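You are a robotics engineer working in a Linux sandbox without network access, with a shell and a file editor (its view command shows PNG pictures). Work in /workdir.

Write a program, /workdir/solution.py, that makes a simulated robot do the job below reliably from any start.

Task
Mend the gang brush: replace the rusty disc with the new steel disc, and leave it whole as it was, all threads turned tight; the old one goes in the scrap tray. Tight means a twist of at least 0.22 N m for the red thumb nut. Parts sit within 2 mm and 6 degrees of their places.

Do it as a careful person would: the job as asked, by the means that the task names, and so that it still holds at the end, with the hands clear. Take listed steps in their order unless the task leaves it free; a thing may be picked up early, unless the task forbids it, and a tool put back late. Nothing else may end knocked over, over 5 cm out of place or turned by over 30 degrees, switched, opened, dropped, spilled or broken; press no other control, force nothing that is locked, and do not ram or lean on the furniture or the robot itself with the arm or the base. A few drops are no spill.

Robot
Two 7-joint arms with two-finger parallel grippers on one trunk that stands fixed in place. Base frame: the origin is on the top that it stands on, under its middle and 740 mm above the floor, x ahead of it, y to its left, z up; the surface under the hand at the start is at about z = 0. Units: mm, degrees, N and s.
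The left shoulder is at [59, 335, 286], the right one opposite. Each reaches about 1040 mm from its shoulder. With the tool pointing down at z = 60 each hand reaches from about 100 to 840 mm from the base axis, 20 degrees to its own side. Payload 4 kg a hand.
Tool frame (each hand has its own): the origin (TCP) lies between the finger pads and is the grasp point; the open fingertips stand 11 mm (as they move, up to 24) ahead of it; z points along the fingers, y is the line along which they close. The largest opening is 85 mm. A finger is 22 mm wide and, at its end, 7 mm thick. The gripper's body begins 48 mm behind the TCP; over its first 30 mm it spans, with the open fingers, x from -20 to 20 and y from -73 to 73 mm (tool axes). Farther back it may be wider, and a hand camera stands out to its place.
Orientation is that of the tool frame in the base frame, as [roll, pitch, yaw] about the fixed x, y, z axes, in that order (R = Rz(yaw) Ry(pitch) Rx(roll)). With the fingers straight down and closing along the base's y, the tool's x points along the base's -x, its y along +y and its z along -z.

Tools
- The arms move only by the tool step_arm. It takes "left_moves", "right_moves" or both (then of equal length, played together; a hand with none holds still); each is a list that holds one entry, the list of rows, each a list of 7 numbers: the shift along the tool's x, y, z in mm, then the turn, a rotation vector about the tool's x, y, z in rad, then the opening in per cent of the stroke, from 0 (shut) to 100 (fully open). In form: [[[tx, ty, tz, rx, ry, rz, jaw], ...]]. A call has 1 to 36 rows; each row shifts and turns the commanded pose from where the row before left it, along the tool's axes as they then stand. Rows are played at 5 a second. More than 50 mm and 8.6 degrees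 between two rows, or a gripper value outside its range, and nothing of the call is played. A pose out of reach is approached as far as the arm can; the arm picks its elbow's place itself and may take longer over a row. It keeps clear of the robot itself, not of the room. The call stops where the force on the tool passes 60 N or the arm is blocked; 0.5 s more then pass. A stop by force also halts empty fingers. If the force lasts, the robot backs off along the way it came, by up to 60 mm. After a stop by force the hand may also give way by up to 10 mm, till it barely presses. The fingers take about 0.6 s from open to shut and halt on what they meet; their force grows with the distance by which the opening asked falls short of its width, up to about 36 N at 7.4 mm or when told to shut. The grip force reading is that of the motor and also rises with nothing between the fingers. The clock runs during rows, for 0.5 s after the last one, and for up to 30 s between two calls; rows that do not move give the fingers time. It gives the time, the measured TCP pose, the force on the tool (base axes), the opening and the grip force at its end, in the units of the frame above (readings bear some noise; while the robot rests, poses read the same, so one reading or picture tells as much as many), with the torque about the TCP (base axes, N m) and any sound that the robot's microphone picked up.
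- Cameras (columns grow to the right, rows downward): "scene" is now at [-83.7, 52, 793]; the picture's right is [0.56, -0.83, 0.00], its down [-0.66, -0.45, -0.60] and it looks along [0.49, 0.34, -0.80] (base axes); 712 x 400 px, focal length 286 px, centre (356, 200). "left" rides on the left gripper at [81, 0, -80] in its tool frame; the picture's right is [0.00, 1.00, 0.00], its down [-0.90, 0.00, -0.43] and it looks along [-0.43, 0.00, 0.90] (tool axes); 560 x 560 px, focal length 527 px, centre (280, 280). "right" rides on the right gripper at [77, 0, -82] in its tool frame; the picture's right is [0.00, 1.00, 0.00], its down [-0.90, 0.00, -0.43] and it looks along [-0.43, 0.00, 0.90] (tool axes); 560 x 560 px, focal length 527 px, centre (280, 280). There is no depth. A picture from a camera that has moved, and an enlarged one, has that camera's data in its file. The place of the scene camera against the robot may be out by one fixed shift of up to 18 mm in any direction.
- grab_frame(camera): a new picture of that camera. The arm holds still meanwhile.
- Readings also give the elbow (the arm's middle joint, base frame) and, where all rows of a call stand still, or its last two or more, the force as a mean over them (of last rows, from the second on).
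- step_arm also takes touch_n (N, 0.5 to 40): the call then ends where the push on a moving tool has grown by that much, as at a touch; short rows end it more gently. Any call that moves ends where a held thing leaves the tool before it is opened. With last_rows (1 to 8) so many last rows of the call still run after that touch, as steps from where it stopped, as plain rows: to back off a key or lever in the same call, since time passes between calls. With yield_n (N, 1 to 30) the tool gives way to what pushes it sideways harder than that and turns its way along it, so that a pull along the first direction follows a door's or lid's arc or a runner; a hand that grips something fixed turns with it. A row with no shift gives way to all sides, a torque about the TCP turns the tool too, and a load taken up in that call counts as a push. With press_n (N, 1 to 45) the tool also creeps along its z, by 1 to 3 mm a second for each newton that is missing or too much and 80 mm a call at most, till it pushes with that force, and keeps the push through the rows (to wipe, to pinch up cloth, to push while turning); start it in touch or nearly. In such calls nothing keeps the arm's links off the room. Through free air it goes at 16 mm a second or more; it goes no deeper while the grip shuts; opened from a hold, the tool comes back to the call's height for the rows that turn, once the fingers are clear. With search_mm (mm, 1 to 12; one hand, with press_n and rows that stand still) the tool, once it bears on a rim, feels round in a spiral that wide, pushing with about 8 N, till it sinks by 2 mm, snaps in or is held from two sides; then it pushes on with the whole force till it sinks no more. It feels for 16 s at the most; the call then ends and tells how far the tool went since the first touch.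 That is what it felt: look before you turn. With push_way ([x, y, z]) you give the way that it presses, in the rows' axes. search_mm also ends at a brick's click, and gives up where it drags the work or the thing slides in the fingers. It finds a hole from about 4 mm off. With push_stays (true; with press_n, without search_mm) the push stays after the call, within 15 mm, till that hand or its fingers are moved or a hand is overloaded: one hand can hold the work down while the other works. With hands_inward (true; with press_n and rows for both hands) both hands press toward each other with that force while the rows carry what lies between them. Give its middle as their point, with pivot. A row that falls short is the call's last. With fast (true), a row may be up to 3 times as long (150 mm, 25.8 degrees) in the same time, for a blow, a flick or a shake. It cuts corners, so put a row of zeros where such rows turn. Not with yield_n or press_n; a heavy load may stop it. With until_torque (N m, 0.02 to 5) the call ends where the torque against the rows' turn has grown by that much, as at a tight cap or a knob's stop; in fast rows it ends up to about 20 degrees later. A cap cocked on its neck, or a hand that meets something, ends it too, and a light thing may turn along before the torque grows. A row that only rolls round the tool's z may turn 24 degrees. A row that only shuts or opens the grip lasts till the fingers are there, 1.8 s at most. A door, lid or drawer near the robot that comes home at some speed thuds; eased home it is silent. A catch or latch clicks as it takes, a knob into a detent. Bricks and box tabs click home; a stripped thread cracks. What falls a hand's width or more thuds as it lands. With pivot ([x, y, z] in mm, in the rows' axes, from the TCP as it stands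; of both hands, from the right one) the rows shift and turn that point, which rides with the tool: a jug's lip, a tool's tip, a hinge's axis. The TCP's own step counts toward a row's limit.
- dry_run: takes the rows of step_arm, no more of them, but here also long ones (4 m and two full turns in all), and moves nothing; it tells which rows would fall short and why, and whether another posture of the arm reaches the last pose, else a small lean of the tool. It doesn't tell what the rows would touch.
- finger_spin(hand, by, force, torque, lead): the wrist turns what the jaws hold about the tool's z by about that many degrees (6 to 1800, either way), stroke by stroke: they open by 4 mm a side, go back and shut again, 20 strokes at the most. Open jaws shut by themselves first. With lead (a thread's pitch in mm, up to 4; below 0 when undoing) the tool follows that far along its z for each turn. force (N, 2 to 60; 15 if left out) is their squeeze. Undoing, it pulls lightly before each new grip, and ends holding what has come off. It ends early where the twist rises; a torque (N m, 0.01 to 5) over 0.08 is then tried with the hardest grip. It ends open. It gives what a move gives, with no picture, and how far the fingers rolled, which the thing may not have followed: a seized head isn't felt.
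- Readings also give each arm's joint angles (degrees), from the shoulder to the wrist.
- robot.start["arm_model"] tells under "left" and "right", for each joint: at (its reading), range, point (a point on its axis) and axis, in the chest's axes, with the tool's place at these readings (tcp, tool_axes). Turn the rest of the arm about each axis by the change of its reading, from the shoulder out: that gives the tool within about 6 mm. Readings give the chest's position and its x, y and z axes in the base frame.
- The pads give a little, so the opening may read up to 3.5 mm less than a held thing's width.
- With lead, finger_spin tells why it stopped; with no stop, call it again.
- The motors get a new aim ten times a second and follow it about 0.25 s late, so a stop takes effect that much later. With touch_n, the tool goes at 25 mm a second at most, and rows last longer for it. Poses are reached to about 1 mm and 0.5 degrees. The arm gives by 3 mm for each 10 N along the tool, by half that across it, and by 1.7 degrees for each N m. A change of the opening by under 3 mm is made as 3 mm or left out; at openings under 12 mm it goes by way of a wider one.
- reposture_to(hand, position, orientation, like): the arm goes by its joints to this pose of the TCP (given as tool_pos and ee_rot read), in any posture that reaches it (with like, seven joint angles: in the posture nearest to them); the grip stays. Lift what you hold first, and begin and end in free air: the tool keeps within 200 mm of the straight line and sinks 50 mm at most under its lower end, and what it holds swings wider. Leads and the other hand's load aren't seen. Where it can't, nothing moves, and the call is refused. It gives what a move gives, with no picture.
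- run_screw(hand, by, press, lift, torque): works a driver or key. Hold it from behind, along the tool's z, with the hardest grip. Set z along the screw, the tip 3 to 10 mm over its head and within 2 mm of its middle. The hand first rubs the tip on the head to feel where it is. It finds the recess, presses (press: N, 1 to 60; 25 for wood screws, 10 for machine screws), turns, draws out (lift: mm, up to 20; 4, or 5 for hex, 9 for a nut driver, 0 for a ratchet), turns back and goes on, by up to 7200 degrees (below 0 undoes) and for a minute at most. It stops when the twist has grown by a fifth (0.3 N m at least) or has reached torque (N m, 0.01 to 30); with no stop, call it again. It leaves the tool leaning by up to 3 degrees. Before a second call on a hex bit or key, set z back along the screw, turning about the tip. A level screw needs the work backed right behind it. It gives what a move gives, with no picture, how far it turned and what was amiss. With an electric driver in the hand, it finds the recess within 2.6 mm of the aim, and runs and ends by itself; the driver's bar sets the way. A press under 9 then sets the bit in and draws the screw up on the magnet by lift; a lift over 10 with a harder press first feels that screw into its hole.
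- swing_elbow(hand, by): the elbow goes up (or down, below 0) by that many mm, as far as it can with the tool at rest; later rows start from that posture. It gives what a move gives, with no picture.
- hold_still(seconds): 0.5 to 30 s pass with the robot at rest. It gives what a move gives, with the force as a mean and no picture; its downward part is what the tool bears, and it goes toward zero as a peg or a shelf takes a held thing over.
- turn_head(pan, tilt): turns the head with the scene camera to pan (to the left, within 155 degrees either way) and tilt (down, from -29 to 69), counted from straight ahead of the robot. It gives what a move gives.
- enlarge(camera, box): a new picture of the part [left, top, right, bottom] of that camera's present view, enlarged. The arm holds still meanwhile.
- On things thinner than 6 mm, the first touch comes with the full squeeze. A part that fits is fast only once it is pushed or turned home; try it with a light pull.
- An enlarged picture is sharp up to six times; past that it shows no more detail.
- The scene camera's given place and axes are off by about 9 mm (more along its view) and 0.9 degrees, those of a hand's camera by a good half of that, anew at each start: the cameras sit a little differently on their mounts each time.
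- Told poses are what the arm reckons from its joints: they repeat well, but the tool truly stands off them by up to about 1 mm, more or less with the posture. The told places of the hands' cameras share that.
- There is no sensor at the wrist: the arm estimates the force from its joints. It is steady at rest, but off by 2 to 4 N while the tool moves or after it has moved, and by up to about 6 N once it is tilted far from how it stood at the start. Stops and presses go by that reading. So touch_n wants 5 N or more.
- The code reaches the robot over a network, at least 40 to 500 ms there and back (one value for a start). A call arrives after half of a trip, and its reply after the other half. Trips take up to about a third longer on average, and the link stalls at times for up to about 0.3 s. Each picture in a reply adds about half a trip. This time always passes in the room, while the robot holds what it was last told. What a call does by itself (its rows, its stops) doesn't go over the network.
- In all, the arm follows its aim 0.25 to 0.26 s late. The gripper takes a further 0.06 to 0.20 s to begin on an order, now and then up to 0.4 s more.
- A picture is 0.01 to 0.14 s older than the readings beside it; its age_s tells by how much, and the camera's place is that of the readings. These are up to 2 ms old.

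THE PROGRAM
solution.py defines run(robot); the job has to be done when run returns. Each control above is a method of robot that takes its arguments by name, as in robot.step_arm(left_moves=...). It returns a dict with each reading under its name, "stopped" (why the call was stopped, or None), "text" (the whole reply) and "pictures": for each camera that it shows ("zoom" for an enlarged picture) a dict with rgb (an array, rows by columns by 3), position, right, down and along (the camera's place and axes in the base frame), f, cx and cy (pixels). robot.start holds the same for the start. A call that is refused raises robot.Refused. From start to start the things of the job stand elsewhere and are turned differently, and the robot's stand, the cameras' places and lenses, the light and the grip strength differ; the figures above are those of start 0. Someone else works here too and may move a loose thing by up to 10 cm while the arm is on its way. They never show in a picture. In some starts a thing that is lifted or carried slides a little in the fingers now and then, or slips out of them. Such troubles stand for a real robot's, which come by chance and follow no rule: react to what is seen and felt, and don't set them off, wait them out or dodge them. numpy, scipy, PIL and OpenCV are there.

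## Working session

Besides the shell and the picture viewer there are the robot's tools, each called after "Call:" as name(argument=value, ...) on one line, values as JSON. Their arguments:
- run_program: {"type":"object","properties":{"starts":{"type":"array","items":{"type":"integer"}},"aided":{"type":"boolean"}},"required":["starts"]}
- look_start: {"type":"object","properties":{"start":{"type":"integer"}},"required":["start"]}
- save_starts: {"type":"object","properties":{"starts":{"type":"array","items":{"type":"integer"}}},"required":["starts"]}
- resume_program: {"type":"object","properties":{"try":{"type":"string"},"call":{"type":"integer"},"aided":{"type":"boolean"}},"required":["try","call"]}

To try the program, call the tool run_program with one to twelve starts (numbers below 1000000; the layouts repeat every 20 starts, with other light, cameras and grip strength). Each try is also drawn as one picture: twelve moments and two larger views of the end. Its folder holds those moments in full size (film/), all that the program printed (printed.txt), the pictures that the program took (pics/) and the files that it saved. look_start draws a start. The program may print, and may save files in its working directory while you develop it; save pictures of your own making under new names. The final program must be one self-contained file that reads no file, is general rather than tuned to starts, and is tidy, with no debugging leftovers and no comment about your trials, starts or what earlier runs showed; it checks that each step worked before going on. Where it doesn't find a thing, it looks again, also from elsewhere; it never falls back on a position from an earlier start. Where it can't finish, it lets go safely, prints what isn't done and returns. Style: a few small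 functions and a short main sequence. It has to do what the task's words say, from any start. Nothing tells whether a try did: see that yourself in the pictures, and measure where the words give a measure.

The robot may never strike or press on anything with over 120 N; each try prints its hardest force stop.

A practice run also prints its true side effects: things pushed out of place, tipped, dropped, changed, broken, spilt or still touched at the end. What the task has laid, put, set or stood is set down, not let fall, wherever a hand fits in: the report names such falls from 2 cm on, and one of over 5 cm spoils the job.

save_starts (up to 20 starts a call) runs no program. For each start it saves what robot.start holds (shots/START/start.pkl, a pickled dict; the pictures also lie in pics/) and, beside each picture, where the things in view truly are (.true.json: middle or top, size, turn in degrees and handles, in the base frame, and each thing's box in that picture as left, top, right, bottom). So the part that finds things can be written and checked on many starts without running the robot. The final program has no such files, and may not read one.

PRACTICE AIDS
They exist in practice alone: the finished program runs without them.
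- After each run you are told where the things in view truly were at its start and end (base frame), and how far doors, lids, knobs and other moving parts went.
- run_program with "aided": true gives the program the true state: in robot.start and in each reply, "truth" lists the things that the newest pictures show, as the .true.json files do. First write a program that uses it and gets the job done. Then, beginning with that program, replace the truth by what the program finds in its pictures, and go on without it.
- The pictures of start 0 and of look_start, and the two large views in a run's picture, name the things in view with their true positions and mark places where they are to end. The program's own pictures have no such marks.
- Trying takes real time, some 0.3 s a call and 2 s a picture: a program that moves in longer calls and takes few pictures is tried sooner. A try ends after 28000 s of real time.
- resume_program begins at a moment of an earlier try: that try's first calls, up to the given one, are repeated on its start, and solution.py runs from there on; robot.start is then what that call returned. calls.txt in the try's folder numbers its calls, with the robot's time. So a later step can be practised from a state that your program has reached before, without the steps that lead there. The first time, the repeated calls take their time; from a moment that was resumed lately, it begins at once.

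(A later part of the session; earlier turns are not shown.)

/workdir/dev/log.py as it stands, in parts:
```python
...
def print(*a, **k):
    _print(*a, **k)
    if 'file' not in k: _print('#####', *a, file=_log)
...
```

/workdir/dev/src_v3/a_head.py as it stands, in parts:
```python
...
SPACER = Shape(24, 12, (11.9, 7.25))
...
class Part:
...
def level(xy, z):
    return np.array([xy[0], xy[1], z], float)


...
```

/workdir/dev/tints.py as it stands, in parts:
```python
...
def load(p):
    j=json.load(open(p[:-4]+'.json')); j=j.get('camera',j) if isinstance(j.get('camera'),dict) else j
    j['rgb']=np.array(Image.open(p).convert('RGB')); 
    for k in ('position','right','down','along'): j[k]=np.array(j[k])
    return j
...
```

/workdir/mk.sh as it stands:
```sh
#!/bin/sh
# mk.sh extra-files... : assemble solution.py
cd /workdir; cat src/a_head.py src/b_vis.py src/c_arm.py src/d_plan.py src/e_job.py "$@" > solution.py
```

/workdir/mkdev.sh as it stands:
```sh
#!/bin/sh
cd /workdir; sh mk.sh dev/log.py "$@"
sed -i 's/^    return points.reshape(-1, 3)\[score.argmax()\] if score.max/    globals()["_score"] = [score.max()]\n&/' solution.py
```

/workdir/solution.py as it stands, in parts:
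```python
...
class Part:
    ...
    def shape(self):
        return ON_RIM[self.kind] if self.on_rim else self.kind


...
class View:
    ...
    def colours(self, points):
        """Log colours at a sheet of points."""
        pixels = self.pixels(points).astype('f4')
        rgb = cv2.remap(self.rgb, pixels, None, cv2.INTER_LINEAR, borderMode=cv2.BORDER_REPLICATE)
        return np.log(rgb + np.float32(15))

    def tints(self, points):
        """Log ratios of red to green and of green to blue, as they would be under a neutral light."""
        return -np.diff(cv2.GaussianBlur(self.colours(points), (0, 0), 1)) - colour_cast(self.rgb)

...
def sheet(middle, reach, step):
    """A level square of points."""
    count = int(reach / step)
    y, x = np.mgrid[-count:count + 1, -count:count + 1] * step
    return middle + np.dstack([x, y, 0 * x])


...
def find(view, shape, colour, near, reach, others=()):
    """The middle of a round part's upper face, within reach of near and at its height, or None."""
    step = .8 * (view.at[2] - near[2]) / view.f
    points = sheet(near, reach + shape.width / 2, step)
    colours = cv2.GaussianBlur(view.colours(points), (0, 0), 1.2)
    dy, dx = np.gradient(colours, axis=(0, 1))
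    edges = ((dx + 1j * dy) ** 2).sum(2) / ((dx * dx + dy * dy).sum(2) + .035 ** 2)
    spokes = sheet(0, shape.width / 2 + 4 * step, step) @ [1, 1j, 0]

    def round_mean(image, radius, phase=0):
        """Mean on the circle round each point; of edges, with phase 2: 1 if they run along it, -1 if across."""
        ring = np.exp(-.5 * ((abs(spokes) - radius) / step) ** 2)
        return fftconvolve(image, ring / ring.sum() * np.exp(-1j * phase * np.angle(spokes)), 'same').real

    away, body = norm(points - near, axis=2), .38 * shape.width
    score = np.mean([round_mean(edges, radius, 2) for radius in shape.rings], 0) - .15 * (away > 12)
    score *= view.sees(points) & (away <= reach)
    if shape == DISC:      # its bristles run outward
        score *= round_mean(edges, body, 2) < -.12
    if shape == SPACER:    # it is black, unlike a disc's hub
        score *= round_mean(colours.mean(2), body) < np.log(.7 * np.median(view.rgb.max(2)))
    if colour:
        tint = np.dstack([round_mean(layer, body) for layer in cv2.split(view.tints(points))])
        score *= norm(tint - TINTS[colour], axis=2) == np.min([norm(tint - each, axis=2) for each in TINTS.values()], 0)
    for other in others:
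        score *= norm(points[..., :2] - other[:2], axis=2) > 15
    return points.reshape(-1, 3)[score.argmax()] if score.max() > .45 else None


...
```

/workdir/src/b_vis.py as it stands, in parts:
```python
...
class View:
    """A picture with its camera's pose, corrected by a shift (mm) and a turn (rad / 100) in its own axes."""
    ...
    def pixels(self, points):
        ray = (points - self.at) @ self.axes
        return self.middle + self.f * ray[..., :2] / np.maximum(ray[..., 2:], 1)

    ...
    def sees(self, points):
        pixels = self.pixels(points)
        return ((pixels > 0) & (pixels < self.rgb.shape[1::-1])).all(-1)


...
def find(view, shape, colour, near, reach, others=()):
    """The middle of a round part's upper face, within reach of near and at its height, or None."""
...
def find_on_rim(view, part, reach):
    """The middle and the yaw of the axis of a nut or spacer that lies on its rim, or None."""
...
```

Call:
run_program(starts=[200,201,202,203,204,205,206,207,208,209,210,211])

```text
start 200: the program ran to its end; ended at 1396 s after 668 calls; force stops 0; side effects: none; picture: runs/040_start200/film.png
truly, at the start (base frame, mm): steel disc middle [185.0, 386.0, 6.0], turned -80.0 degrees; brass disc middle [255.0, 354.0, 82.0], turned -135.0 degrees; steel disc middle [255.0, 354.0, 106.0], turned -135.0 degrees; red thumb nut middle [255.0, 354.0, 122.0], turned -135.0 degrees; rusty disc middle [255.0, 354.0, 58.0], turned -135.0 degrees; scrap top [361.0, 530.0, 4.0], turned -135.0 degrees; leaflet middle [366.0, 200.0, 133.0], turned -126.0 degrees; scrap tray middle [361.0, 530.0, 15.0], turned -135.0 degrees
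truly, at the end (base frame, mm): steel disc middle [255.0, 353.0, 58.0], turned -80.0 degrees; brass disc middle [255.0, 354.0, 82.0], turned -135.0 degrees; steel disc middle [255.0, 353.0, 106.0], turned -136.0 degrees; red thumb nut middle [255.0, 354.0, 122.0], turned -137.0 degrees; rusty disc middle [361.0, 530.0, 10.0], turned -95.0 degrees; scrap top [361.0, 530.0, 4.0], turned -135.0 degrees
truly, parts that move: brown mailer right inner wall turns from 90 (shut) to 0 (open) degrees: 0 at the start, 0 to 0 on the way, 0 at the end; brown mailer right wall top turns from 90 (shut) to 0 (open) degrees: 0 at the start, 0 to 0 on the way, 0 at the end; brown mailer right back ear turns from 90 (shut) to 0 (open) degrees: 0 at the start, 0 to 0 on the way, 0 at the end; brown mailer right outer wall turns from 90 (shut) to 0 (open) degrees: -0 at the start, -0 to -0 on the way, -0 at the end; brown mailer right lid wing turns from 90 (shut) to 0 (open) degrees: 0 at the start, 0 to 0 on the way, 0 at the end; brown mailer right front ear turns from 90 (shut) to 0 (open) degrees: -0 at the start, -0 to -0 on the way, -0 at the end
The brush is mended.

start 201: the program ran to its end; ended at 1555 s after 669 calls; force stops 0; side effects: none; picture: runs/040_start201/film.png
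truly, at the start (base frame, mm): steel disc middle [138.0, 165.0, 6.0], turned 139.0 degrees; brass disc middle [184.0, 283.0, 82.0], turned -135.0 degrees; steel disc middle [184.0, 283.0, 106.0], turned -135.0 degrees; red thumb nut middle [184.0, 283.0, 122.0], turned -135.0 degrees; rusty disc middle [184.0, 283.0, 58.0], turned -135.0 degrees; scrap top [290.0, 460.0, 4.0], turned -135.0 degrees; leaflet middle [389.0, 60.0, 133.0], turned -119.0 degrees; scrap tray middle [290.0, 460.0, 15.0], turned -135.0 degrees; brass impeller middle [559.0, 559.0, 9.0], turned -135.0 degrees; seal carton middle [474.0, 643.0, 10.0], turned -51.0 degrees
truly, at the end (base frame, mm): steel disc middle [184.0, 283.0, 58.0], turned 78.0 degrees; brass disc middle [184.0, 283.0, 82.0], turned -125.0 degrees; steel disc middle [184.0, 283.0, 106.0], turned -136.0 degrees; red thumb nut middle [184.0, 283.0, 122.0], turned 21.0 degrees; rusty disc middle [289.0, 461.0, 10.0], turned -145.0 degrees; scrap top [290.0, 460.0, 4.0], turned -135.0 degrees
truly, parts that move: brown mailer right inner wall turns from 90 (shut) to 0 (open) degrees: 0 at the start, 0 to 0 on the way, 0 at the end; brown mailer right wall top turns from 90 (shut) to 0 (open) degrees: 0 at the start, 0 to 0 on the way, 0 at the end; brown mailer right outer wall turns from 90 (shut) to 0 (open) degrees: -0 at the start, -0 to -0 on the way, -0 at the end
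nut: reposture_to was refused: it found no way there; nothing moved
The brush is mended.

start 202: the program ran to its end; ended at 1315 s after 625 calls; force stops 0; side effects: none; picture: runs/040_start202/film.png
truly, at the start (base frame, mm): brass disc middle [325.0, 424.0, 82.0], turned -135.0 degrees; steel disc middle [325.0, 424.0, 106.0], turned -135.0 degrees; red thumb nut middle [325.0, 424.0, 122.0], turned -135.0 degrees; rusty disc middle [325.0, 424.0, 58.0], turned -135.0 degrees; scrap top [431.0, 601.0, 4.0], turned -135.0 degrees; scrap tray middle [431.0, 601.0, 15.0], turned -135.0 degrees; leaflet middle [587.0, 259.0, 133.0], turned -119.0 degrees; brass impeller middle [700.0, 700.0, 9.0], turned -135.0 degrees; seal carton middle [615.0, 785.0, 10.0], turned -51.0 degrees
truly, at the end (base frame, mm): steel disc middle [325.0, 425.0, 58.0], turned -28.0 degrees; brass disc middle [325.0, 424.0, 82.0], turned -135.0 degrees; steel disc middle [325.0, 424.0, 106.0], turned -135.0 degrees; red thumb nut middle [325.0, 424.0, 122.0], turned -93.0 degrees; rusty disc middle [430.0, 602.0, 10.0], turned -135.0 degrees; scrap top [431.0, 601.0, 4.0], turned -135.0 degrees
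truly, parts that move: brown mailer right inner wall turns from 90 (shut) to 0 (open) degrees: 0 at the start, 0 to 0 on the way, 0 at the end; brown mailer right outer wall turns from 90 (shut) to 0 (open) degrees: -0 at the start, -0 to -0 on the way, -0 at the end
The brush is mended.

start 203: the program ran to its end; ended at 1475 s after 673 calls; force stops 0; side effects: none; picture: runs/040_start203/film.png
truly, at the start (base frame, mm): steel disc middle [291.0, 542.0, 6.0], turned -66.0 degrees; brass disc middle [325.0, 424.0, 82.0], turned -135.0 degrees; steel disc middle [325.0, 424.0, 106.0], turned -135.0 degrees; red thumb nut middle [325.0, 424.0, 122.0], turned -135.0 degrees; rusty disc middle [325.0, 424.0, 58.0], turned -135.0 degrees; scrap top [431.0, 601.0, 4.0], turned -135.0 degrees; leaflet middle [447.0, 195.0, 133.0], turned -127.0 degrees; scrap tray middle [431.0, 601.0, 15.0], turned -135.0 degrees
truly, at the end (base frame, mm): steel disc middle [326.0, 424.0, 58.0], turned -136.0 degrees; brass disc middle [326.0, 425.0, 82.0], turned -135.0 degrees; steel disc middle [325.0, 424.0, 106.0], turned -135.0 degrees; red thumb nut middle [325.0, 424.0, 122.0], turned 14.0 degrees; rusty disc middle [431.0, 600.0, 10.0], turned -105.0 degrees; scrap top [431.0, 601.0, 4.0], turned -135.0 degrees
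truly, parts that move: brown mailer right inner wall turns from 90 (shut) to 0 (open) degrees: 0 at the start, 0 to 0 on the way, 0 at the end; brown mailer right outer wall turns from 90 (shut) to 0 (open) degrees: -0 at the start, -0 to -0 on the way, -0 at the end; brown mailer right back ear turns from 90 (shut) to 0 (open) degrees: 0 at the start, 0 to 0 on the way, 0 at the end; brown mailer right lid wing turns from 90 (shut) to 0 (open) degrees: 0 at the start, 0 to 0 on the way, 0 at the end; brown mailer right front ear turns from 90 (shut) to 0 (open) degrees: -0 at the start, -0 to -0 on the way, -0 at the end
The brush is mended.

start 204: the program ran to its end; ended at 1507 s after 678 calls; force stops 0; side effects: none; picture: runs/040_start204/film.png
truly, at the start (base frame, mm): steel disc middle [147.0, 184.0, 6.0], turned 48.0 degrees; brass disc middle [184.0, 283.0, 82.0], turned -135.0 degrees; steel disc middle [184.0, 283.0, 106.0], turned -135.0 degrees; red thumb nut middle [184.0, 283.0, 122.0], turned -135.0 degrees; rusty disc middle [184.0, 283.0, 58.0], turned -135.0 degrees; scrap top [290.0, 460.0, 4.0], turned -135.0 degrees; leaflet middle [448.0, 94.0, 133.0], turned -116.0 degrees; scrap tray middle [290.0, 460.0, 15.0], turned -135.0 degrees; seal carton middle [474.0, 643.0, 10.0], turned -51.0 degrees; brass impeller middle [559.0, 559.0, 9.0], turned -135.0 degrees
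truly, at the end (base frame, mm): steel disc middle [184.0, 283.0, 58.0], turned -12.0 degrees; brass disc middle [184.0, 283.0, 82.0], turned -136.0 degrees; steel disc middle [184.0, 283.0, 106.0], turned -136.0 degrees; red thumb nut middle [184.0, 283.0, 122.0], turned -68.0 degrees; rusty disc middle [288.0, 460.0, 10.0], turned -145.0 degrees; scrap top [290.0, 460.0, 4.0], turned -135.0 degrees
truly, parts that move: brown mailer right inner wall turns from 90 (shut) to 0 (open) degrees: 0 at the start, 0 to 0 on the way, 0 at the end; brown mailer right wall top turns from 90 (shut) to 0 (open) degrees: 0 at the start, 0 to 0 on the way, 0 at the end
spacer: it did not come down on its place
spacer: it has moved
nut: reposture_to was refused: it found no way there; nothing moved
The brush is mended.

start 205: the program ran to its end; ended at 1571 s after 832 calls; force stops 0; side effects: none; picture: runs/040_start205/film.png
truly, at the start (base frame, mm): steel disc middle [14.0, 186.0, 6.0], turned -57.0 degrees; brass disc middle [113.0, 212.0, 82.0], turned -135.0 degrees; steel disc middle [113.0, 212.0, 106.0], turned -135.0 degrees; red thumb nut middle [113.0, 212.0, 122.0], turned -135.0 degrees; rusty disc middle [113.0, 212.0, 58.0], turned -135.0 degrees; scrap top [219.0, 389.0, 4.0], turned -135.0 degrees; leaflet middle [337.0, -5.0, 133.0], turned -136.0 degrees; seal carton middle [403.0, 573.0, 10.0], turned -51.0 degrees; brass impeller middle [488.0, 488.0, 9.0], turned -135.0 degrees; brown mailer right inner wall middle [508.0, 632.0, 2.0], turned to 0.0 degrees (shut 90.0, open 0.0); brown mailer right wall top middle [532.0, 656.0, 2.0], turned to 0.0 degrees (shut 90.0, open 0.0); brown mailer right outer wall middle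 [556.0, 681.0, 2.0], turned to -0.0 degrees (shut 90.0, open 0.0); brown mailer right front ear middle [502.0, 749.0, 2.0], turned to -0.0 degrees (shut 90.0, open 0.0); scrap tray middle [219.0, 389.0, 15.0], turned -135.0 degrees; brown mailer right back ear middle [625.0, 627.0, 2.0], turned to 0.0 degrees (shut 90.0, open 0.0)
truly, at the end (base frame, mm): steel disc middle [113.0, 212.0, 58.0], turned -57.0 degrees; brass disc middle [113.0, 212.0, 82.0], turned -135.0 degrees; steel disc middle [113.0, 212.0, 106.0], turned -135.0 degrees; red thumb nut middle [113.0, 212.0, 122.0], turned -58.0 degrees; rusty disc middle [218.0, 393.0, 10.0], turned -145.0 degrees; scrap top [219.0, 389.0, 4.0], turned -135.0 degrees
truly, parts that move: brown mailer right inner wall turns from 90 (shut) to 0 (open) degrees: 0 at the start, 0 to 0 on the way, 0 at the end; brown mailer right wall top turns from 90 (shut) to 0 (open) degrees: 0 at the start, 0 to 0 on the way, 0 at the end; brown mailer right outer wall turns from 90 (shut) to 0 (open) degrees: -0 at the start, -0 to -0 on the way, -0 at the end; brown mailer right front ear turns from 90 (shut) to 0 (open) degrees: -0 at the start, -0 to -0 on the way, -0 at the end; brown mailer right back ear turns from 90 (shut) to 0 (open) degrees: 0 at the start, 0 to 0 on the way, 0 at the end
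nut: reposture_to was refused: it found no way there; nothing moved
nut: reposture_to was refused: it found no way there; nothing moved
spacer: the fingers do not hold it
The brush is mended.

start 206: the program ran to its end; ended at 1657 s after 766 calls; force stops 0; side effects: none; picture: runs/040_start206/film.png
truly, at the start (base frame, mm): steel disc middle [102.0, 227.0, 6.0], turned -14.0 degrees; brass disc middle [184.0, 283.0, 82.0], turned -135.0 degrees; steel disc middle [184.0, 283.0, 106.0], turned -135.0 degrees; red thumb nut middle [184.0, 283.0, 122.0], turned -135.0 degrees; rusty disc middle [184.0, 283.0, 58.0], turned -135.0 degrees; scrap top [290.0, 460.0, 4.0], turned -135.0 degrees; leaflet middle [385.0, 161.0, 133.0], turned -152.0 degrees; seal carton middle [474.0, 643.0, 10.0], turned -51.0 degrees; brass impeller middle [559.0, 559.0, 9.0], turned -135.0 degrees; brown mailer right inner wall middle [578.0, 703.0, 2.0], turned to 0.0 degrees (shut 90.0, open 0.0); scrap tray middle [290.0, 460.0, 15.0], turned -135.0 degrees; brown mailer right wall top middle [603.0, 727.0, 2.0], turned to 0.0 degrees (shut 90.0, open 0.0); brown mailer right outer wall middle [627.0, 752.0, 2.0], turned to -0.0 degrees (shut 90.0, open 0.0); brown mailer right front ear middle [573.0, 820.0, 2.0], turned to -0.0 degrees (shut 90.0, open 0.0); brown mailer right back ear middle [696.0, 697.0, 2.0], turned to 0.0 degrees (shut 90.0, open 0.0)
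truly, at the end (base frame, mm): steel disc middle [184.0, 283.0, 58.0], turned 45.0 degrees; brass disc middle [184.0, 283.0, 82.0], turned -16.0 degrees; steel disc middle [184.0, 283.0, 106.0], turned -35.0 degrees; red thumb nut middle [184.0, 283.0, 122.0], turned -9.0 degrees; rusty disc middle [290.0, 459.0, 10.0], turned 175.0 degrees; scrap top [290.0, 460.0, 4.0], turned -135.0 degrees
truly, parts that move: brown mailer right inner wall turns from 90 (shut) to 0 (open) degrees: 0 at the start, 0 to 0 on the way, 0 at the end; brown mailer right wall top turns from 90 (shut) to 0 (open) degrees: 0 at the start, 0 to 0 on the way, 0 at the end; brown mailer right outer wall turns from 90 (shut) to 0 (open) degrees: -0 at the start, -0 to -0 on the way, -0 at the end; brown mailer right front ear turns from 90 (shut) to 0 (open) degrees: -0 at the start, -0 to -0 on the way, -0 at the end; brown mailer right back ear turns from 90 (shut) to 0 (open) degrees: 0 at the start, 0 to 0 on the way, 0 at the end; brown mailer right lid wing turns from 90 (shut) to 0 (open) degrees: 0 at the start, 0 to 0 on the way, 0 at the end
spacer: it is not where it was
brass disc: reposture_to was refused: it found no way there; nothing moved
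The brush is mended.

start 207: the program ran to its end; ended at 1599 s after 683 calls; force stops 0; side effects: none; picture: runs/040_start207/film.png
truly, at the start (base frame, mm): steel disc middle [2.0, 248.0, 6.0], turned 79.0 degrees; brass disc middle [184.0, 283.0, 82.0], turned -135.0 degrees; steel disc middle [184.0, 283.0, 106.0], turned -135.0 degrees; red thumb nut middle [184.0, 283.0, 122.0], turned -135.0 degrees; rusty disc middle [184.0, 283.0, 58.0], turned -135.0 degrees; scrap top [290.0, 460.0, 4.0], turned -135.0 degrees; leaflet middle [468.0, 114.0, 133.0], turned -144.0 degrees; scrap tray middle [290.0, 460.0, 15.0], turned -135.0 degrees; seal carton middle [474.0, 643.0, 10.0], turned -51.0 degrees; brass impeller middle [559.0, 559.0, 9.0], turned -135.0 degrees; brown mailer right inner wall middle [578.0, 703.0, 2.0], turned to 0.0 degrees (shut 90.0, open 0.0)
truly, at the end (base frame, mm): steel disc middle [184.0, 283.0, 58.0], turned -171.0 degrees; brass disc middle [184.0, 283.0, 82.0], turned -36.0 degrees; steel disc middle [184.0, 283.0, 106.0], turned -75.0 degrees; red thumb nut middle [184.0, 283.0, 122.0], turned -97.0 degrees; rusty disc middle [289.0, 460.0, 10.0], turned -145.0 degrees; scrap top [290.0, 460.0, 4.0], turned -135.0 degrees
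truly, parts that move: brown mailer right inner wall turns from 90 (shut) to 0 (open) degrees: 0 at the start, 0 to 0 on the way, 0 at the end; brown mailer right front ear turns from 90 (shut) to 0 (open) degrees: -0 at the start, -0 to -0 on the way, -0 at the end; brown mailer right outer wall turns from 90 (shut) to 0 (open) degrees: -0 at the start, -0 to -0 on the way, -0 at the end
The brush is mended.

start 208: the program ran to its end; ended at 1415 s after 576 calls; force stops 0; side effects: none; picture: runs/040_start208/film.png
truly, at the start (base frame, mm): steel disc middle [111.0, 64.0, 6.0], turned -144.0 degrees; brass disc middle [184.0, 283.0, 82.0], turned -135.0 degrees; steel disc middle [184.0, 283.0, 106.0], turned -135.0 degrees; red thumb nut middle [184.0, 283.0, 122.0], turned -135.0 degrees; rusty disc middle [184.0, 283.0, 58.0], turned -135.0 degrees; scrap top [290.0, 460.0, 4.0], turned -135.0 degrees; leaflet middle [462.0, 100.0, 133.0], turned -119.0 degrees; scrap tray middle [290.0, 460.0, 15.0], turned -135.0 degrees; brass impeller middle [559.0, 559.0, 9.0], turned -135.0 degrees; seal carton middle [474.0, 643.0, 10.0], turned -51.0 degrees
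truly, at the end (base frame, mm): steel disc middle [111.0, 64.0, 6.0], turned -144.0 degrees; brass disc middle [184.0, 283.0, 82.0], turned -135.0 degrees; black spacer middle [199.0, 136.0, 12.0], turned -149.0 degrees; steel disc middle [68.0, 191.0, 6.0], turned -115.0 degrees; red thumb nut middle [270.0, 190.0, 10.0], turned -63.0 degrees; rusty disc middle [184.0, 283.0, 58.0], turned -135.0 degrees; scrap top [290.0, 460.0, 4.0], turned -135.0 degrees
truly, parts that move: brown mailer right inner wall turns from 90 (shut) to 0 (open) degrees: 0 at the start, 0 to 0 on the way, 0 at the end; brown mailer right wall top turns from 90 (shut) to 0 (open) degrees: 0 at the start, 0 to 0 on the way, 0 at the end; brown mailer right outer wall turns from 90 (shut) to 0 (open) degrees: -0 at the start, -0 to -0 on the way, -0 at the end; brown mailer right front ear turns from 90 (shut) to 0 (open) degrees: -0 at the start, -0 to -0 on the way, -0 at the end; brown mailer right back ear turns from 90 (shut) to 0 (open) degrees: 0 at the start, 0 to 0 on the way, 0 at the end; brown mailer right lid wing turns from 90 (shut) to 0 (open) degrees: 0 at the start, 0 to 0 on the way, 0 at the end
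spacer: it did not come down on its place
Not done: the spacer is nowhere to be seen. nut: bench; new disc: bench; steel disc: bench; spacer: lost;

start 209: the program ran to its end; ended at 1697 s after 799 calls; force stops 0; side effects: none; picture: runs/040_start209/film.png
truly, at the start (base frame, mm): steel disc middle [91.0, 175.0, 6.0], turned 62.0 degrees; brass disc middle [184.0, 283.0, 82.0], turned -135.0 degrees; steel disc middle [184.0, 283.0, 106.0], turned -135.0 degrees; red thumb nut middle [184.0, 283.0, 122.0], turned -135.0 degrees; rusty disc middle [184.0, 283.0, 58.0], turned -135.0 degrees; scrap top [290.0, 460.0, 4.0], turned -135.0 degrees; leaflet middle [406.0, 181.0, 133.0], turned -133.0 degrees; scrap tray middle [290.0, 460.0, 15.0], turned -135.0 degrees; seal carton middle [474.0, 643.0, 10.0], turned -51.0 degrees; brass impeller middle [559.0, 559.0, 9.0], turned -135.0 degrees
truly, at the end (base frame, mm): steel disc middle [184.0, 283.0, 58.0], turned 41.0 degrees; brass disc middle [184.0, 283.0, 82.0], turned -166.0 degrees; steel disc middle [184.0, 283.0, 106.0], turned -29.0 degrees; red thumb nut middle [184.0, 283.0, 122.0], turned -7.0 degrees; rusty disc middle [289.0, 462.0, 10.0], turned 164.0 degrees; scrap top [290.0, 460.0, 4.0], turned -135.0 degrees
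truly, parts that move: brown mailer right inner wall turns from 90 (shut) to 0 (open) degrees: 0 at the start, 0 to 0 on the way, 0 at the end; brown mailer right wall top turns from 90 (shut) to 0 (open) degrees: 0 at the start, 0 to 0 on the way, 0 at the end; brown mailer right outer wall turns from 90 (shut) to 0 (open) degrees: -0 at the start, -0 to -0 on the way, -0 at the end
brass disc: it is not where it was
nut: the fingers do not hold it
The brush is mended.

start 210: the program ran to its end; ended at 1389 s after 649 calls; force stops 0; side effects: none; picture: runs/040_start210/film.png
truly, at the start (base frame, mm): brass disc middle [255.0, 354.0, 82.0], turned -135.0 degrees; steel disc middle [255.0, 354.0, 106.0], turned -135.0 degrees; red thumb nut middle [255.0, 354.0, 122.0], turned -135.0 degrees; rusty disc middle [255.0, 354.0, 58.0], turned -135.0 degrees; scrap top [361.0, 530.0, 4.0], turned -135.0 degrees; leaflet middle [555.0, 210.0, 133.0], turned -136.0 degrees; scrap tray middle [361.0, 530.0, 15.0], turned -135.0 degrees
truly, at the end (base frame, mm): steel disc middle [255.0, 353.0, 58.0], turned -104.0 degrees; brass disc middle [255.0, 353.0, 82.0], turned -134.0 degrees; steel disc middle [254.0, 354.0, 106.0], turned -134.0 degrees; red thumb nut middle [255.0, 354.0, 122.0], turned -91.0 degrees; rusty disc middle [359.0, 531.0, 10.0], turned -125.0 degrees; scrap top [361.0, 530.0, 4.0], turned -135.0 degrees
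truly, parts that move: brown mailer right inner wall turns from 90 (shut) to 0 (open) degrees: 0 at the start, 0 to 0 on the way, 0 at the end; brown mailer right outer wall turns from 90 (shut) to 0 (open) degrees: -0 at the start, -0 to -0 on the way, -0 at the end; brown mailer right back ear turns from 90 (shut) to 0 (open) degrees: 0 at the start, 0 to 0 on the way, 0 at the end; brown mailer right lid wing turns from 90 (shut) to 0 (open) degrees: 0 at the start, 0 to 0 on the way, 0 at the end; brown mailer right front ear turns from 90 (shut) to 0 (open) degrees: -0 at the start, -0 to -0 on the way, -0 at the end
The brush is mended.

start 211: the simulator could not run this start; take another
```

```bash
cd /workdir/dev && cat > b7.py <<'EOF'
from tints import *
run='/workdir/runs/040_start208'
P=sorted([p for p in os.listdir(run+'/pics') if p.endswith('png') and not p.startswith('000')],key=lambda p:int(p.split('_')[0]))
c=np.array([199,136,12.]); ims=[]
for p in P:
    if int(p.split('_')[0])<225 or 'scene' in p: continue
    v=View(load(run+'/pics/'+p)); px=v.pixels(c)
    if v.sees(c):
        part=Part('spacer',SPACER,'grey',88,'lost',level(c,0),True)
        print(p,px,'cam',v.at,'rim',find_on_rim(v,part,170),'flat',find(v,SPACER,'grey',c,30))
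        im=v.rgb.copy(); cv2.circle(im,tuple(px.astype(int)),50,(0,255,0),1); cv2.putText(im,p,(5,20),0,.7,(255,0,0),2); ims.append(im)
ims=ims[:9]; ims+=[0*ims[0]]*(-len(ims)%3)
Image.fromarray(np.vstack([np.hstack(ims[i:i+3]) for i in range(0,len(ims),3)])).save('/tmp/b7.png')
EOF
python b7.py; grep -n '' ../runs/040_start208/calls.txt | sed -n 225,275p | cut -c1-140
```

```text
286_right.png [ 271.04  356.08] cam [ 328.90  239.10  261.30] rim None flat None
333_right.png [ 254.51  245.87] cam [ 288.80  150.20  291.10] rim None flat None
335_right.png [ 432.62  264.75] cam [ 303.10   84.80  290.90] rim (array([ 201.35,  130.75,   12.00]), 121.60750198364258) flat [ 199.00  133.88   12.00]
337_right.png [ 282.36  415.02] cam [ 199.40  135.00  291.70] rim None flat [ 199.85  131.75   12.00]
342_right.png [ 160.60  349.84] cam [ 213.10   66.30  291.10] rim (array([ 199.87,  137.72,   12.00]), 120.96375465393066) flat [ 198.58  139.81   12.00]
344_right.png [ 276.81  415.04] cam [ 199.00  136.20  291.10] rim None flat [ 199.00  138.97   12.00]
348_right.png [ 361.80  417.91] cam [ 183.10   96.50  291.60] rim None flat [ 197.30  133.03   12.00]
351_right.png [ 183.65  424.54] cam [ 243.40  157.30  291.10] rim None flat [ 197.30  136.42   12.00]
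353_right.png [ 339.54  471.09] cam [ 159.70  144.50  291.40] rim None flat [ 196.03  135.15   12.00]
356_right.png [ 453.88  430.37] cam [ 206.90   48.10  291.00] rim None flat None
360_right.png [  96.87  440.97] cam [ 292.90  131.90  291.60] rim None flat None
363_right.png [  18.79  352.04] cam [215.70  -4.30 291.40] rim (array([ 201.51,  136.05,   12.00]), 120.25644111633301) flat None
366_right.png [ 278.67  414.30] cam [ 199.60  135.10  291.10] rim None flat [ 199.00  138.54   12.00]
473_right.png [ 291.96  387.27] cam [ 194.90  121.30  291.00] rim None flat [ 196.46  136.85   12.00]
477_right.png [ 442.41  366.04] cam [ 238.50   54.80  291.00] rim None flat None
480_right.png [ 315.62  200.41] cam [ 319.10  135.00  291.20] rim (array([ 200.90,  132.29,   12.00]), 121.60750198364258) flat None
482_right.png [ 280.30  414.32] cam [ 199.90  135.30  291.20] rim None flat [ 200.27  131.76   12.00]
486_right.png [  61.32  374.49] cam [ 238.00  245.40  291.60] rim (array([ 201.00,  130.00,   12.00]), 45.0) flat None
490_right.png [  86.94  541.17] cam [ 138.90  230.60  291.50] rim None flat None
499_right.png [  24.29  509.32] cam [ 315.20  201.40  291.70] rim None flat None
502_right.png [   2.42  495.44] cam [ 282.20   20.20  291.30] rim None flat None
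534_right.png [ 79.27  36.93] cam [ 63.40 -85.40 290.60] rim (array([ 196.25,  133.25,   12.00]), 135.0) flat None
225:225 602.0 s step_arm
226:226 603.2 s step_arm
227:227 604.1 s step_arm
228:228 606.8 s reposture_to
229:229 609.0 s reposture_to
230:230 611.2 s reposture_to
231:231 613.5 s reposture_to
232:232 615.7 s reposture_to
233:233 616.6 s step_arm
234:234 617.6 s step_arm
235:235 619.6 s step_arm
236:236 628.2 s finger_spin
237:237 629.3 s step_arm
238:238 633.8 s reposture_to
239:239 635.5 s reposture_to
240:240 636.8 s step_arm
241:241 640.4 s step_arm
242:242 641.7 s step_arm
243:243 643.3 s step_arm
244:244 643.6 s grab_frame
245:245 646.1 s reposture_to
246:246 650.3 s reposture_to
247:247 651.5 s reposture_to
248:248 651.8 s grab_frame
249:249 656.3 s reposture_to
250:250 657.9 s reposture_to
251:251 659.5 s reposture_to
252:252 660.7 s step_arm
253:253 661.6 s step_arm
254:254 661.9 s grab_frame
255:255 663.2 s step_arm
256:256 663.5 s grab_frame
257:257 664.8 s step_arm
258:258 667.5 s step_arm
259:259 669.4 s step_arm
260:260 671.0 s step_arm
261:261 676.2 s reposture_to
262:262 677.6 s step_arm
263:263 681.2 s step_arm
264:264 682.4 s step_arm
265:265 683.9 s step_arm
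266:266 684.2 s grab_frame
267:267 686.4 s reposture_to
268:268 686.6 s grab_frame
269:269 687.9 s reposture_to
270:270 689.4 s step_arm
271:271 690.4 s step_arm
272:272 690.7 s grab_frame
273:273 691.8 s step_arm
274:274 692.1 s grab_frame
275:275 693.3 s step_arm
```

View /tmp/b7.png

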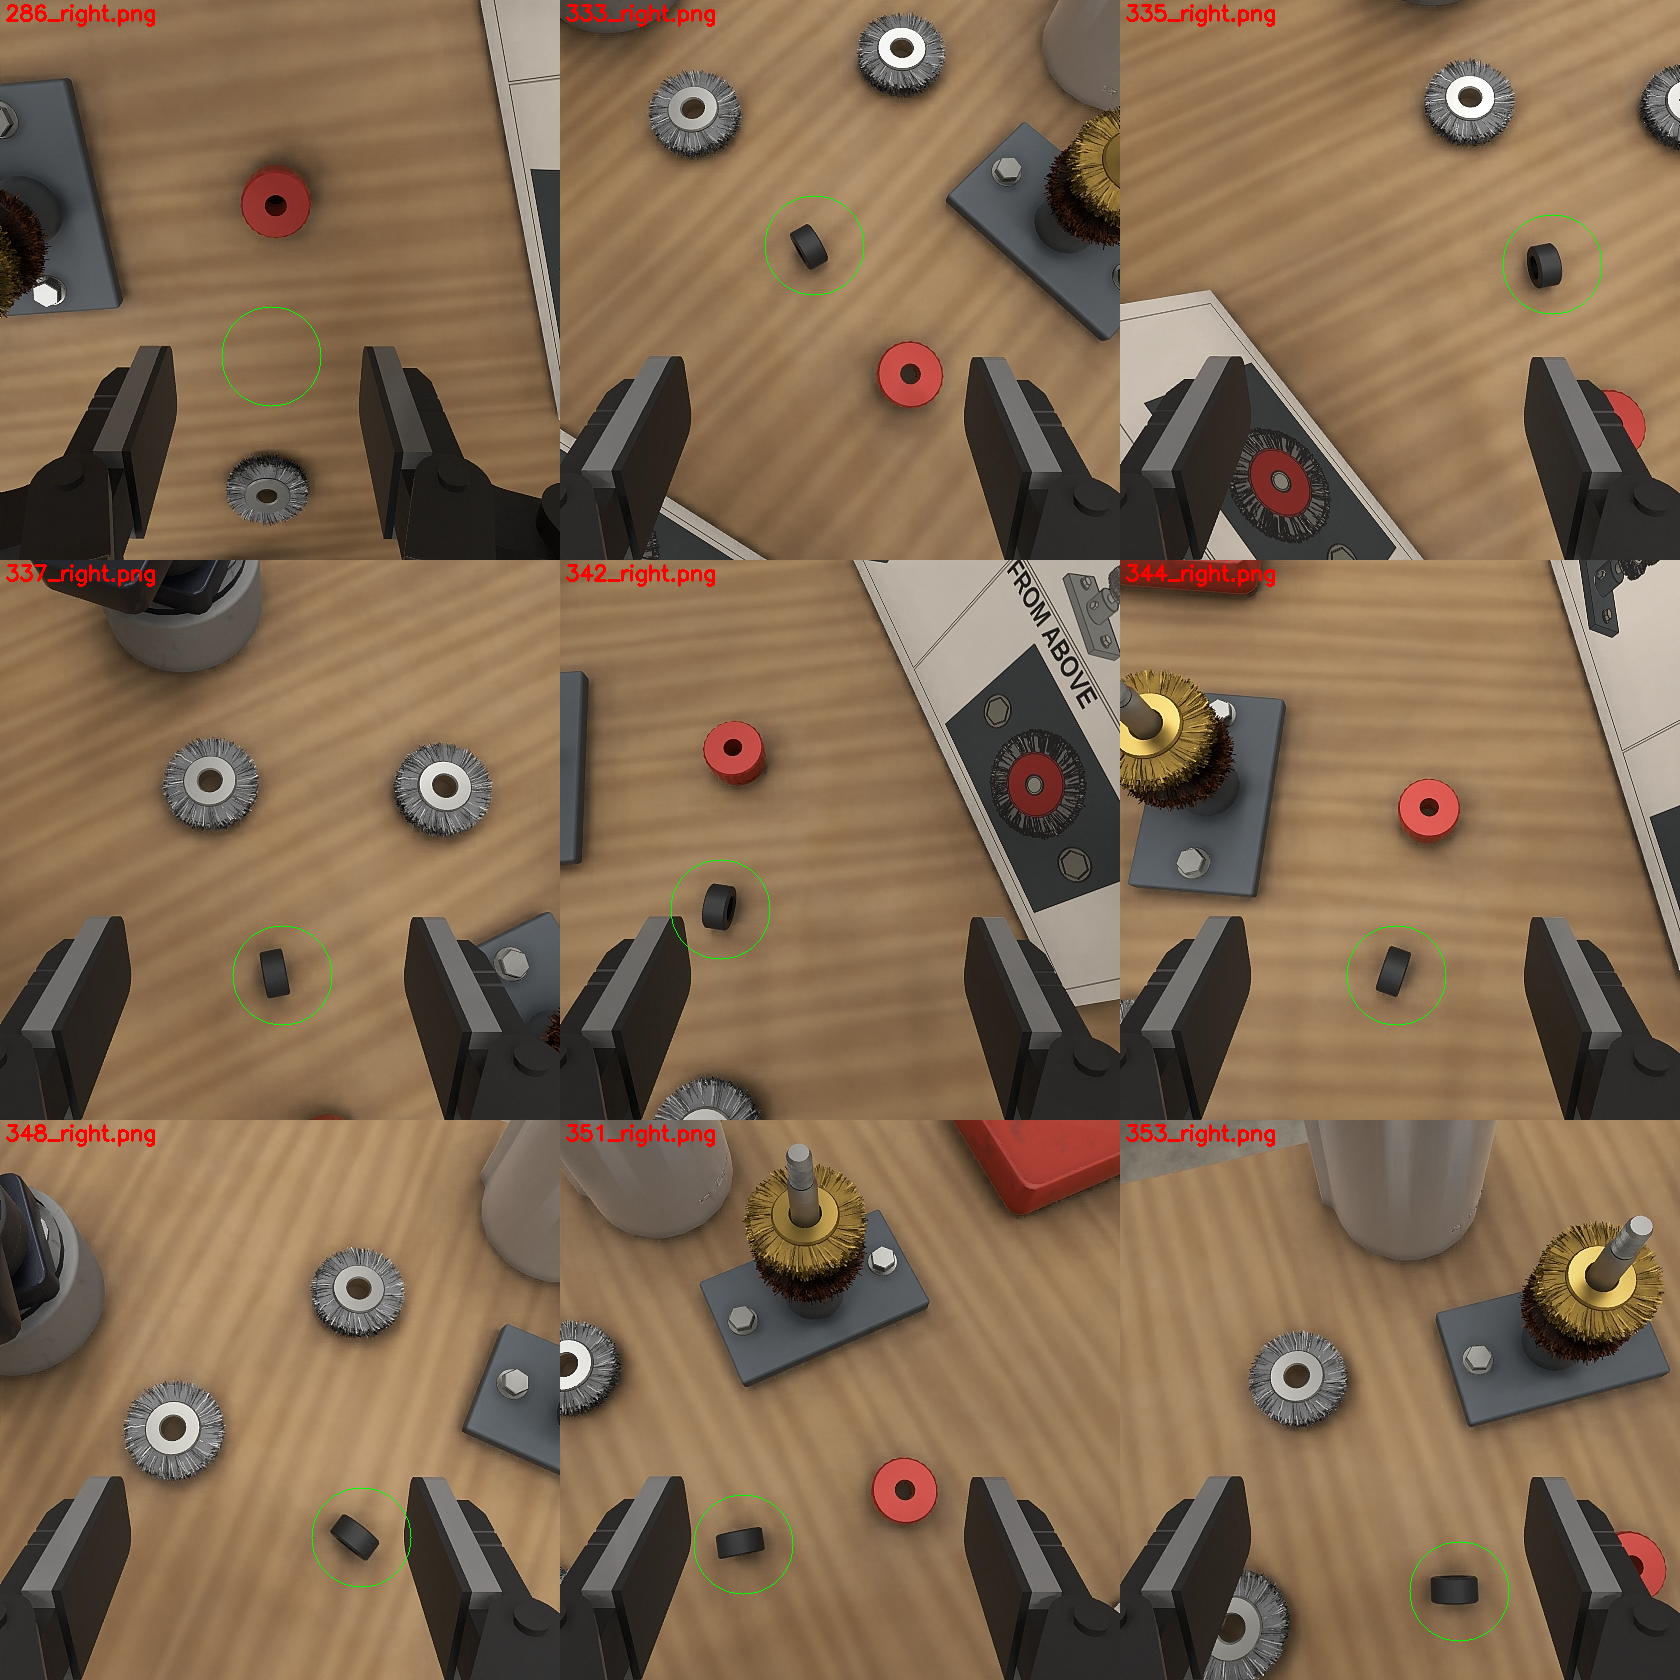

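```bash
cd /workdir && sh mkdev.sh && head -n -34 solution.py > /dev/null; sh mk.sh; cd dev && cat > b8.py <<'EOF'
from tints import *
import solution,inspect
src=inspect.getsource(solution.find).replace("return points.reshape(-1, 3)[score.argmax()] if score.max() > .45 else None","return score.max(), [round_mean(edges, r, 2).ravel()[score.argmax()] for r in shape.rings]")
g=dict(vars(solution)); exec(src,g); fs=g['find']
run='/workdir/runs/040_start208'
c=np.array([199,136,12.]); tiles=[]
for n in (333,335,337,342,344,348,351,353,356,366,477,482):
    v=View(load(f'{run}/pics/{n}_right.png')); pts=sheet(c,40,1); col=v.colours(pts).mean(2); thr=np.log(.5*np.median(v.rgb.max(2)))
    dark=ndimage.binary_opening(col<thr,iterations=2); t=v.tints(pts)
    grey=ndimage.binary_opening((t.sum(2)<.24)&(col<np.log(.8*np.median(v.rgb.max(2)))),iterations=2)
    core=grey&ndimage.binary_erosion(grey,iterations=2)
    print(n,'area',dark.sum(),grey.sum(),'thr',np.exp(thr).round(),'spacer light',np.exp(np.percentile(col[core],[5,50,95])),'wood',np.exp(np.percentile(col[~ndimage.binary_dilation(grey,iterations=3)],[1,50])),'flat',fs(v,SPACER,'grey',c,10))
    rgb=(np.exp(v.colours(pts))-15).clip(0,255).astype('u1')
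    tiles.append(np.vstack([rgb,np.dstack([dark*255]*3).astype('u1'),np.dstack([grey*255]*3).astype('u1')]))
Image.fromarray(cv2.resize(np.hstack(tiles),None,fx=1.8,fy=1.8,interpolation=0)).save('/tmp/b8.png')
EOF
python b8.py; cat rim.py | head -40; ls ../runs | grep -n '03[0-3]'
```

```text
333 area 167 262 thr 71.0 spacer light [ 53.01  75.50  88.98] wood [ 101.57  141.92] flat (np.float64(0.4259659368812828), [np.float64(0.3569891307730842), np.float64(0.4949427429894815)])
335 area 289 318 thr 78.0 spacer light [ 29.32  72.83  91.33] wood [ 106.04  150.18] flat (np.float64(0.47566721370134085), [np.float64(0.4036001805439947), np.float64(0.547734246858687)])
337 area 183 251 thr 72.0 spacer light [ 53.55  68.33  77.33] wood [ 102.98  129.69] flat (np.float64(0.48345802723168835), [np.float64(0.45529066260629936), np.float64(0.5116253918570773)])
342 area 700 488 thr 71.0 spacer light [ 48.98  58.66  82.00] wood [  53.07  131.36] flat (np.float64(0.4862865790665604), [np.float64(0.45117356663756913), np.float64(0.5213995914955517)])
344 area 170 257 thr 78.0 spacer light [ 56.63  73.67  88.00] wood [ 113.75  137.52] flat (np.float64(0.4568886005981944), [np.float64(0.4078907382037512), np.float64(0.5058864629926376)])
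348 area 1261 256 thr 76.0 spacer light [ 58.30  78.00  89.67] wood [  52.58  139.56] flat (np.float64(0.5200838807259907), [np.float64(0.46937364829614703), np.float64(0.5707941131558344)])
351 area 864 771 thr 70.0 spacer light [ 52.47  55.08  76.73] wood [  57.15  128.40] flat (np.float64(0.45717708383041217), [np.float64(0.3985546875138156), np.float64(0.5157994801470087)])
353 area 595 272 thr 71.0 spacer light [ 51.17  66.33  74.67] wood [  52.27  125.60] flat (np.float64(0.5094205062956912), [np.float64(0.45090729204897295), np.float64(0.5679337205424095)])
356 area 2738 1979 thr 76.0 spacer light [ 37.34  59.99  70.53] wood [  52.05  144.71] flat (np.float64(0.14396409213874267), [np.float64(0.03908167093727593), np.float64(0.24884651334020944)])
366 area 181 260 thr 77.0 spacer light [ 56.32  73.50  87.33] wood [ 112.63  137.31] flat (np.float64(0.4688693776712819), [np.float64(0.41875820799866814), np.float64(0.5189805473438956)])
477 area 1254 745 thr 70.0 spacer light [ 54.32  55.65  70.00] wood [  48.56  136.23] flat (np.float64(0.2696370340019722), [np.float64(0.3138811624121213), np.float64(0.22539290559182312)])
482 area 207 258 thr 76.0 spacer light [ 57.01  69.83  81.98] wood [ 109.87  136.83] flat (np.float64(0.4763959917724967), [np.float64(0.47688322421797424), np.float64(0.4759087593270191)])
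from tints import *
import pickle
run='/workdir/runs/030_start111'
for p in sorted(glob.glob(run+'/pics/*_*.png')):
    n=int(os.path.basename(p)[:3])
    if n<497 or 'scene' in p: continue
    v=View(load(p)); part=Part('nut',NUT,'red',112,'lost',np.array([280,170,0.]),True)
    r=find_on_rim(v,part,170)
    if r or v.sees(np.array([301,161,17.])): print(n,v.at.round(),v.pixels(np.array([301,161,17.])).round(),r and (r[0].round(1),round(r[1]),np.round(r[2],1),neck_ahead(v,r[0],direction(r[1]))))
79:030_start111
80:030_start115
81:030_start20
82:030_start37
83:030_start4
84:030_start46
85:032_start111
86:033_start111
```

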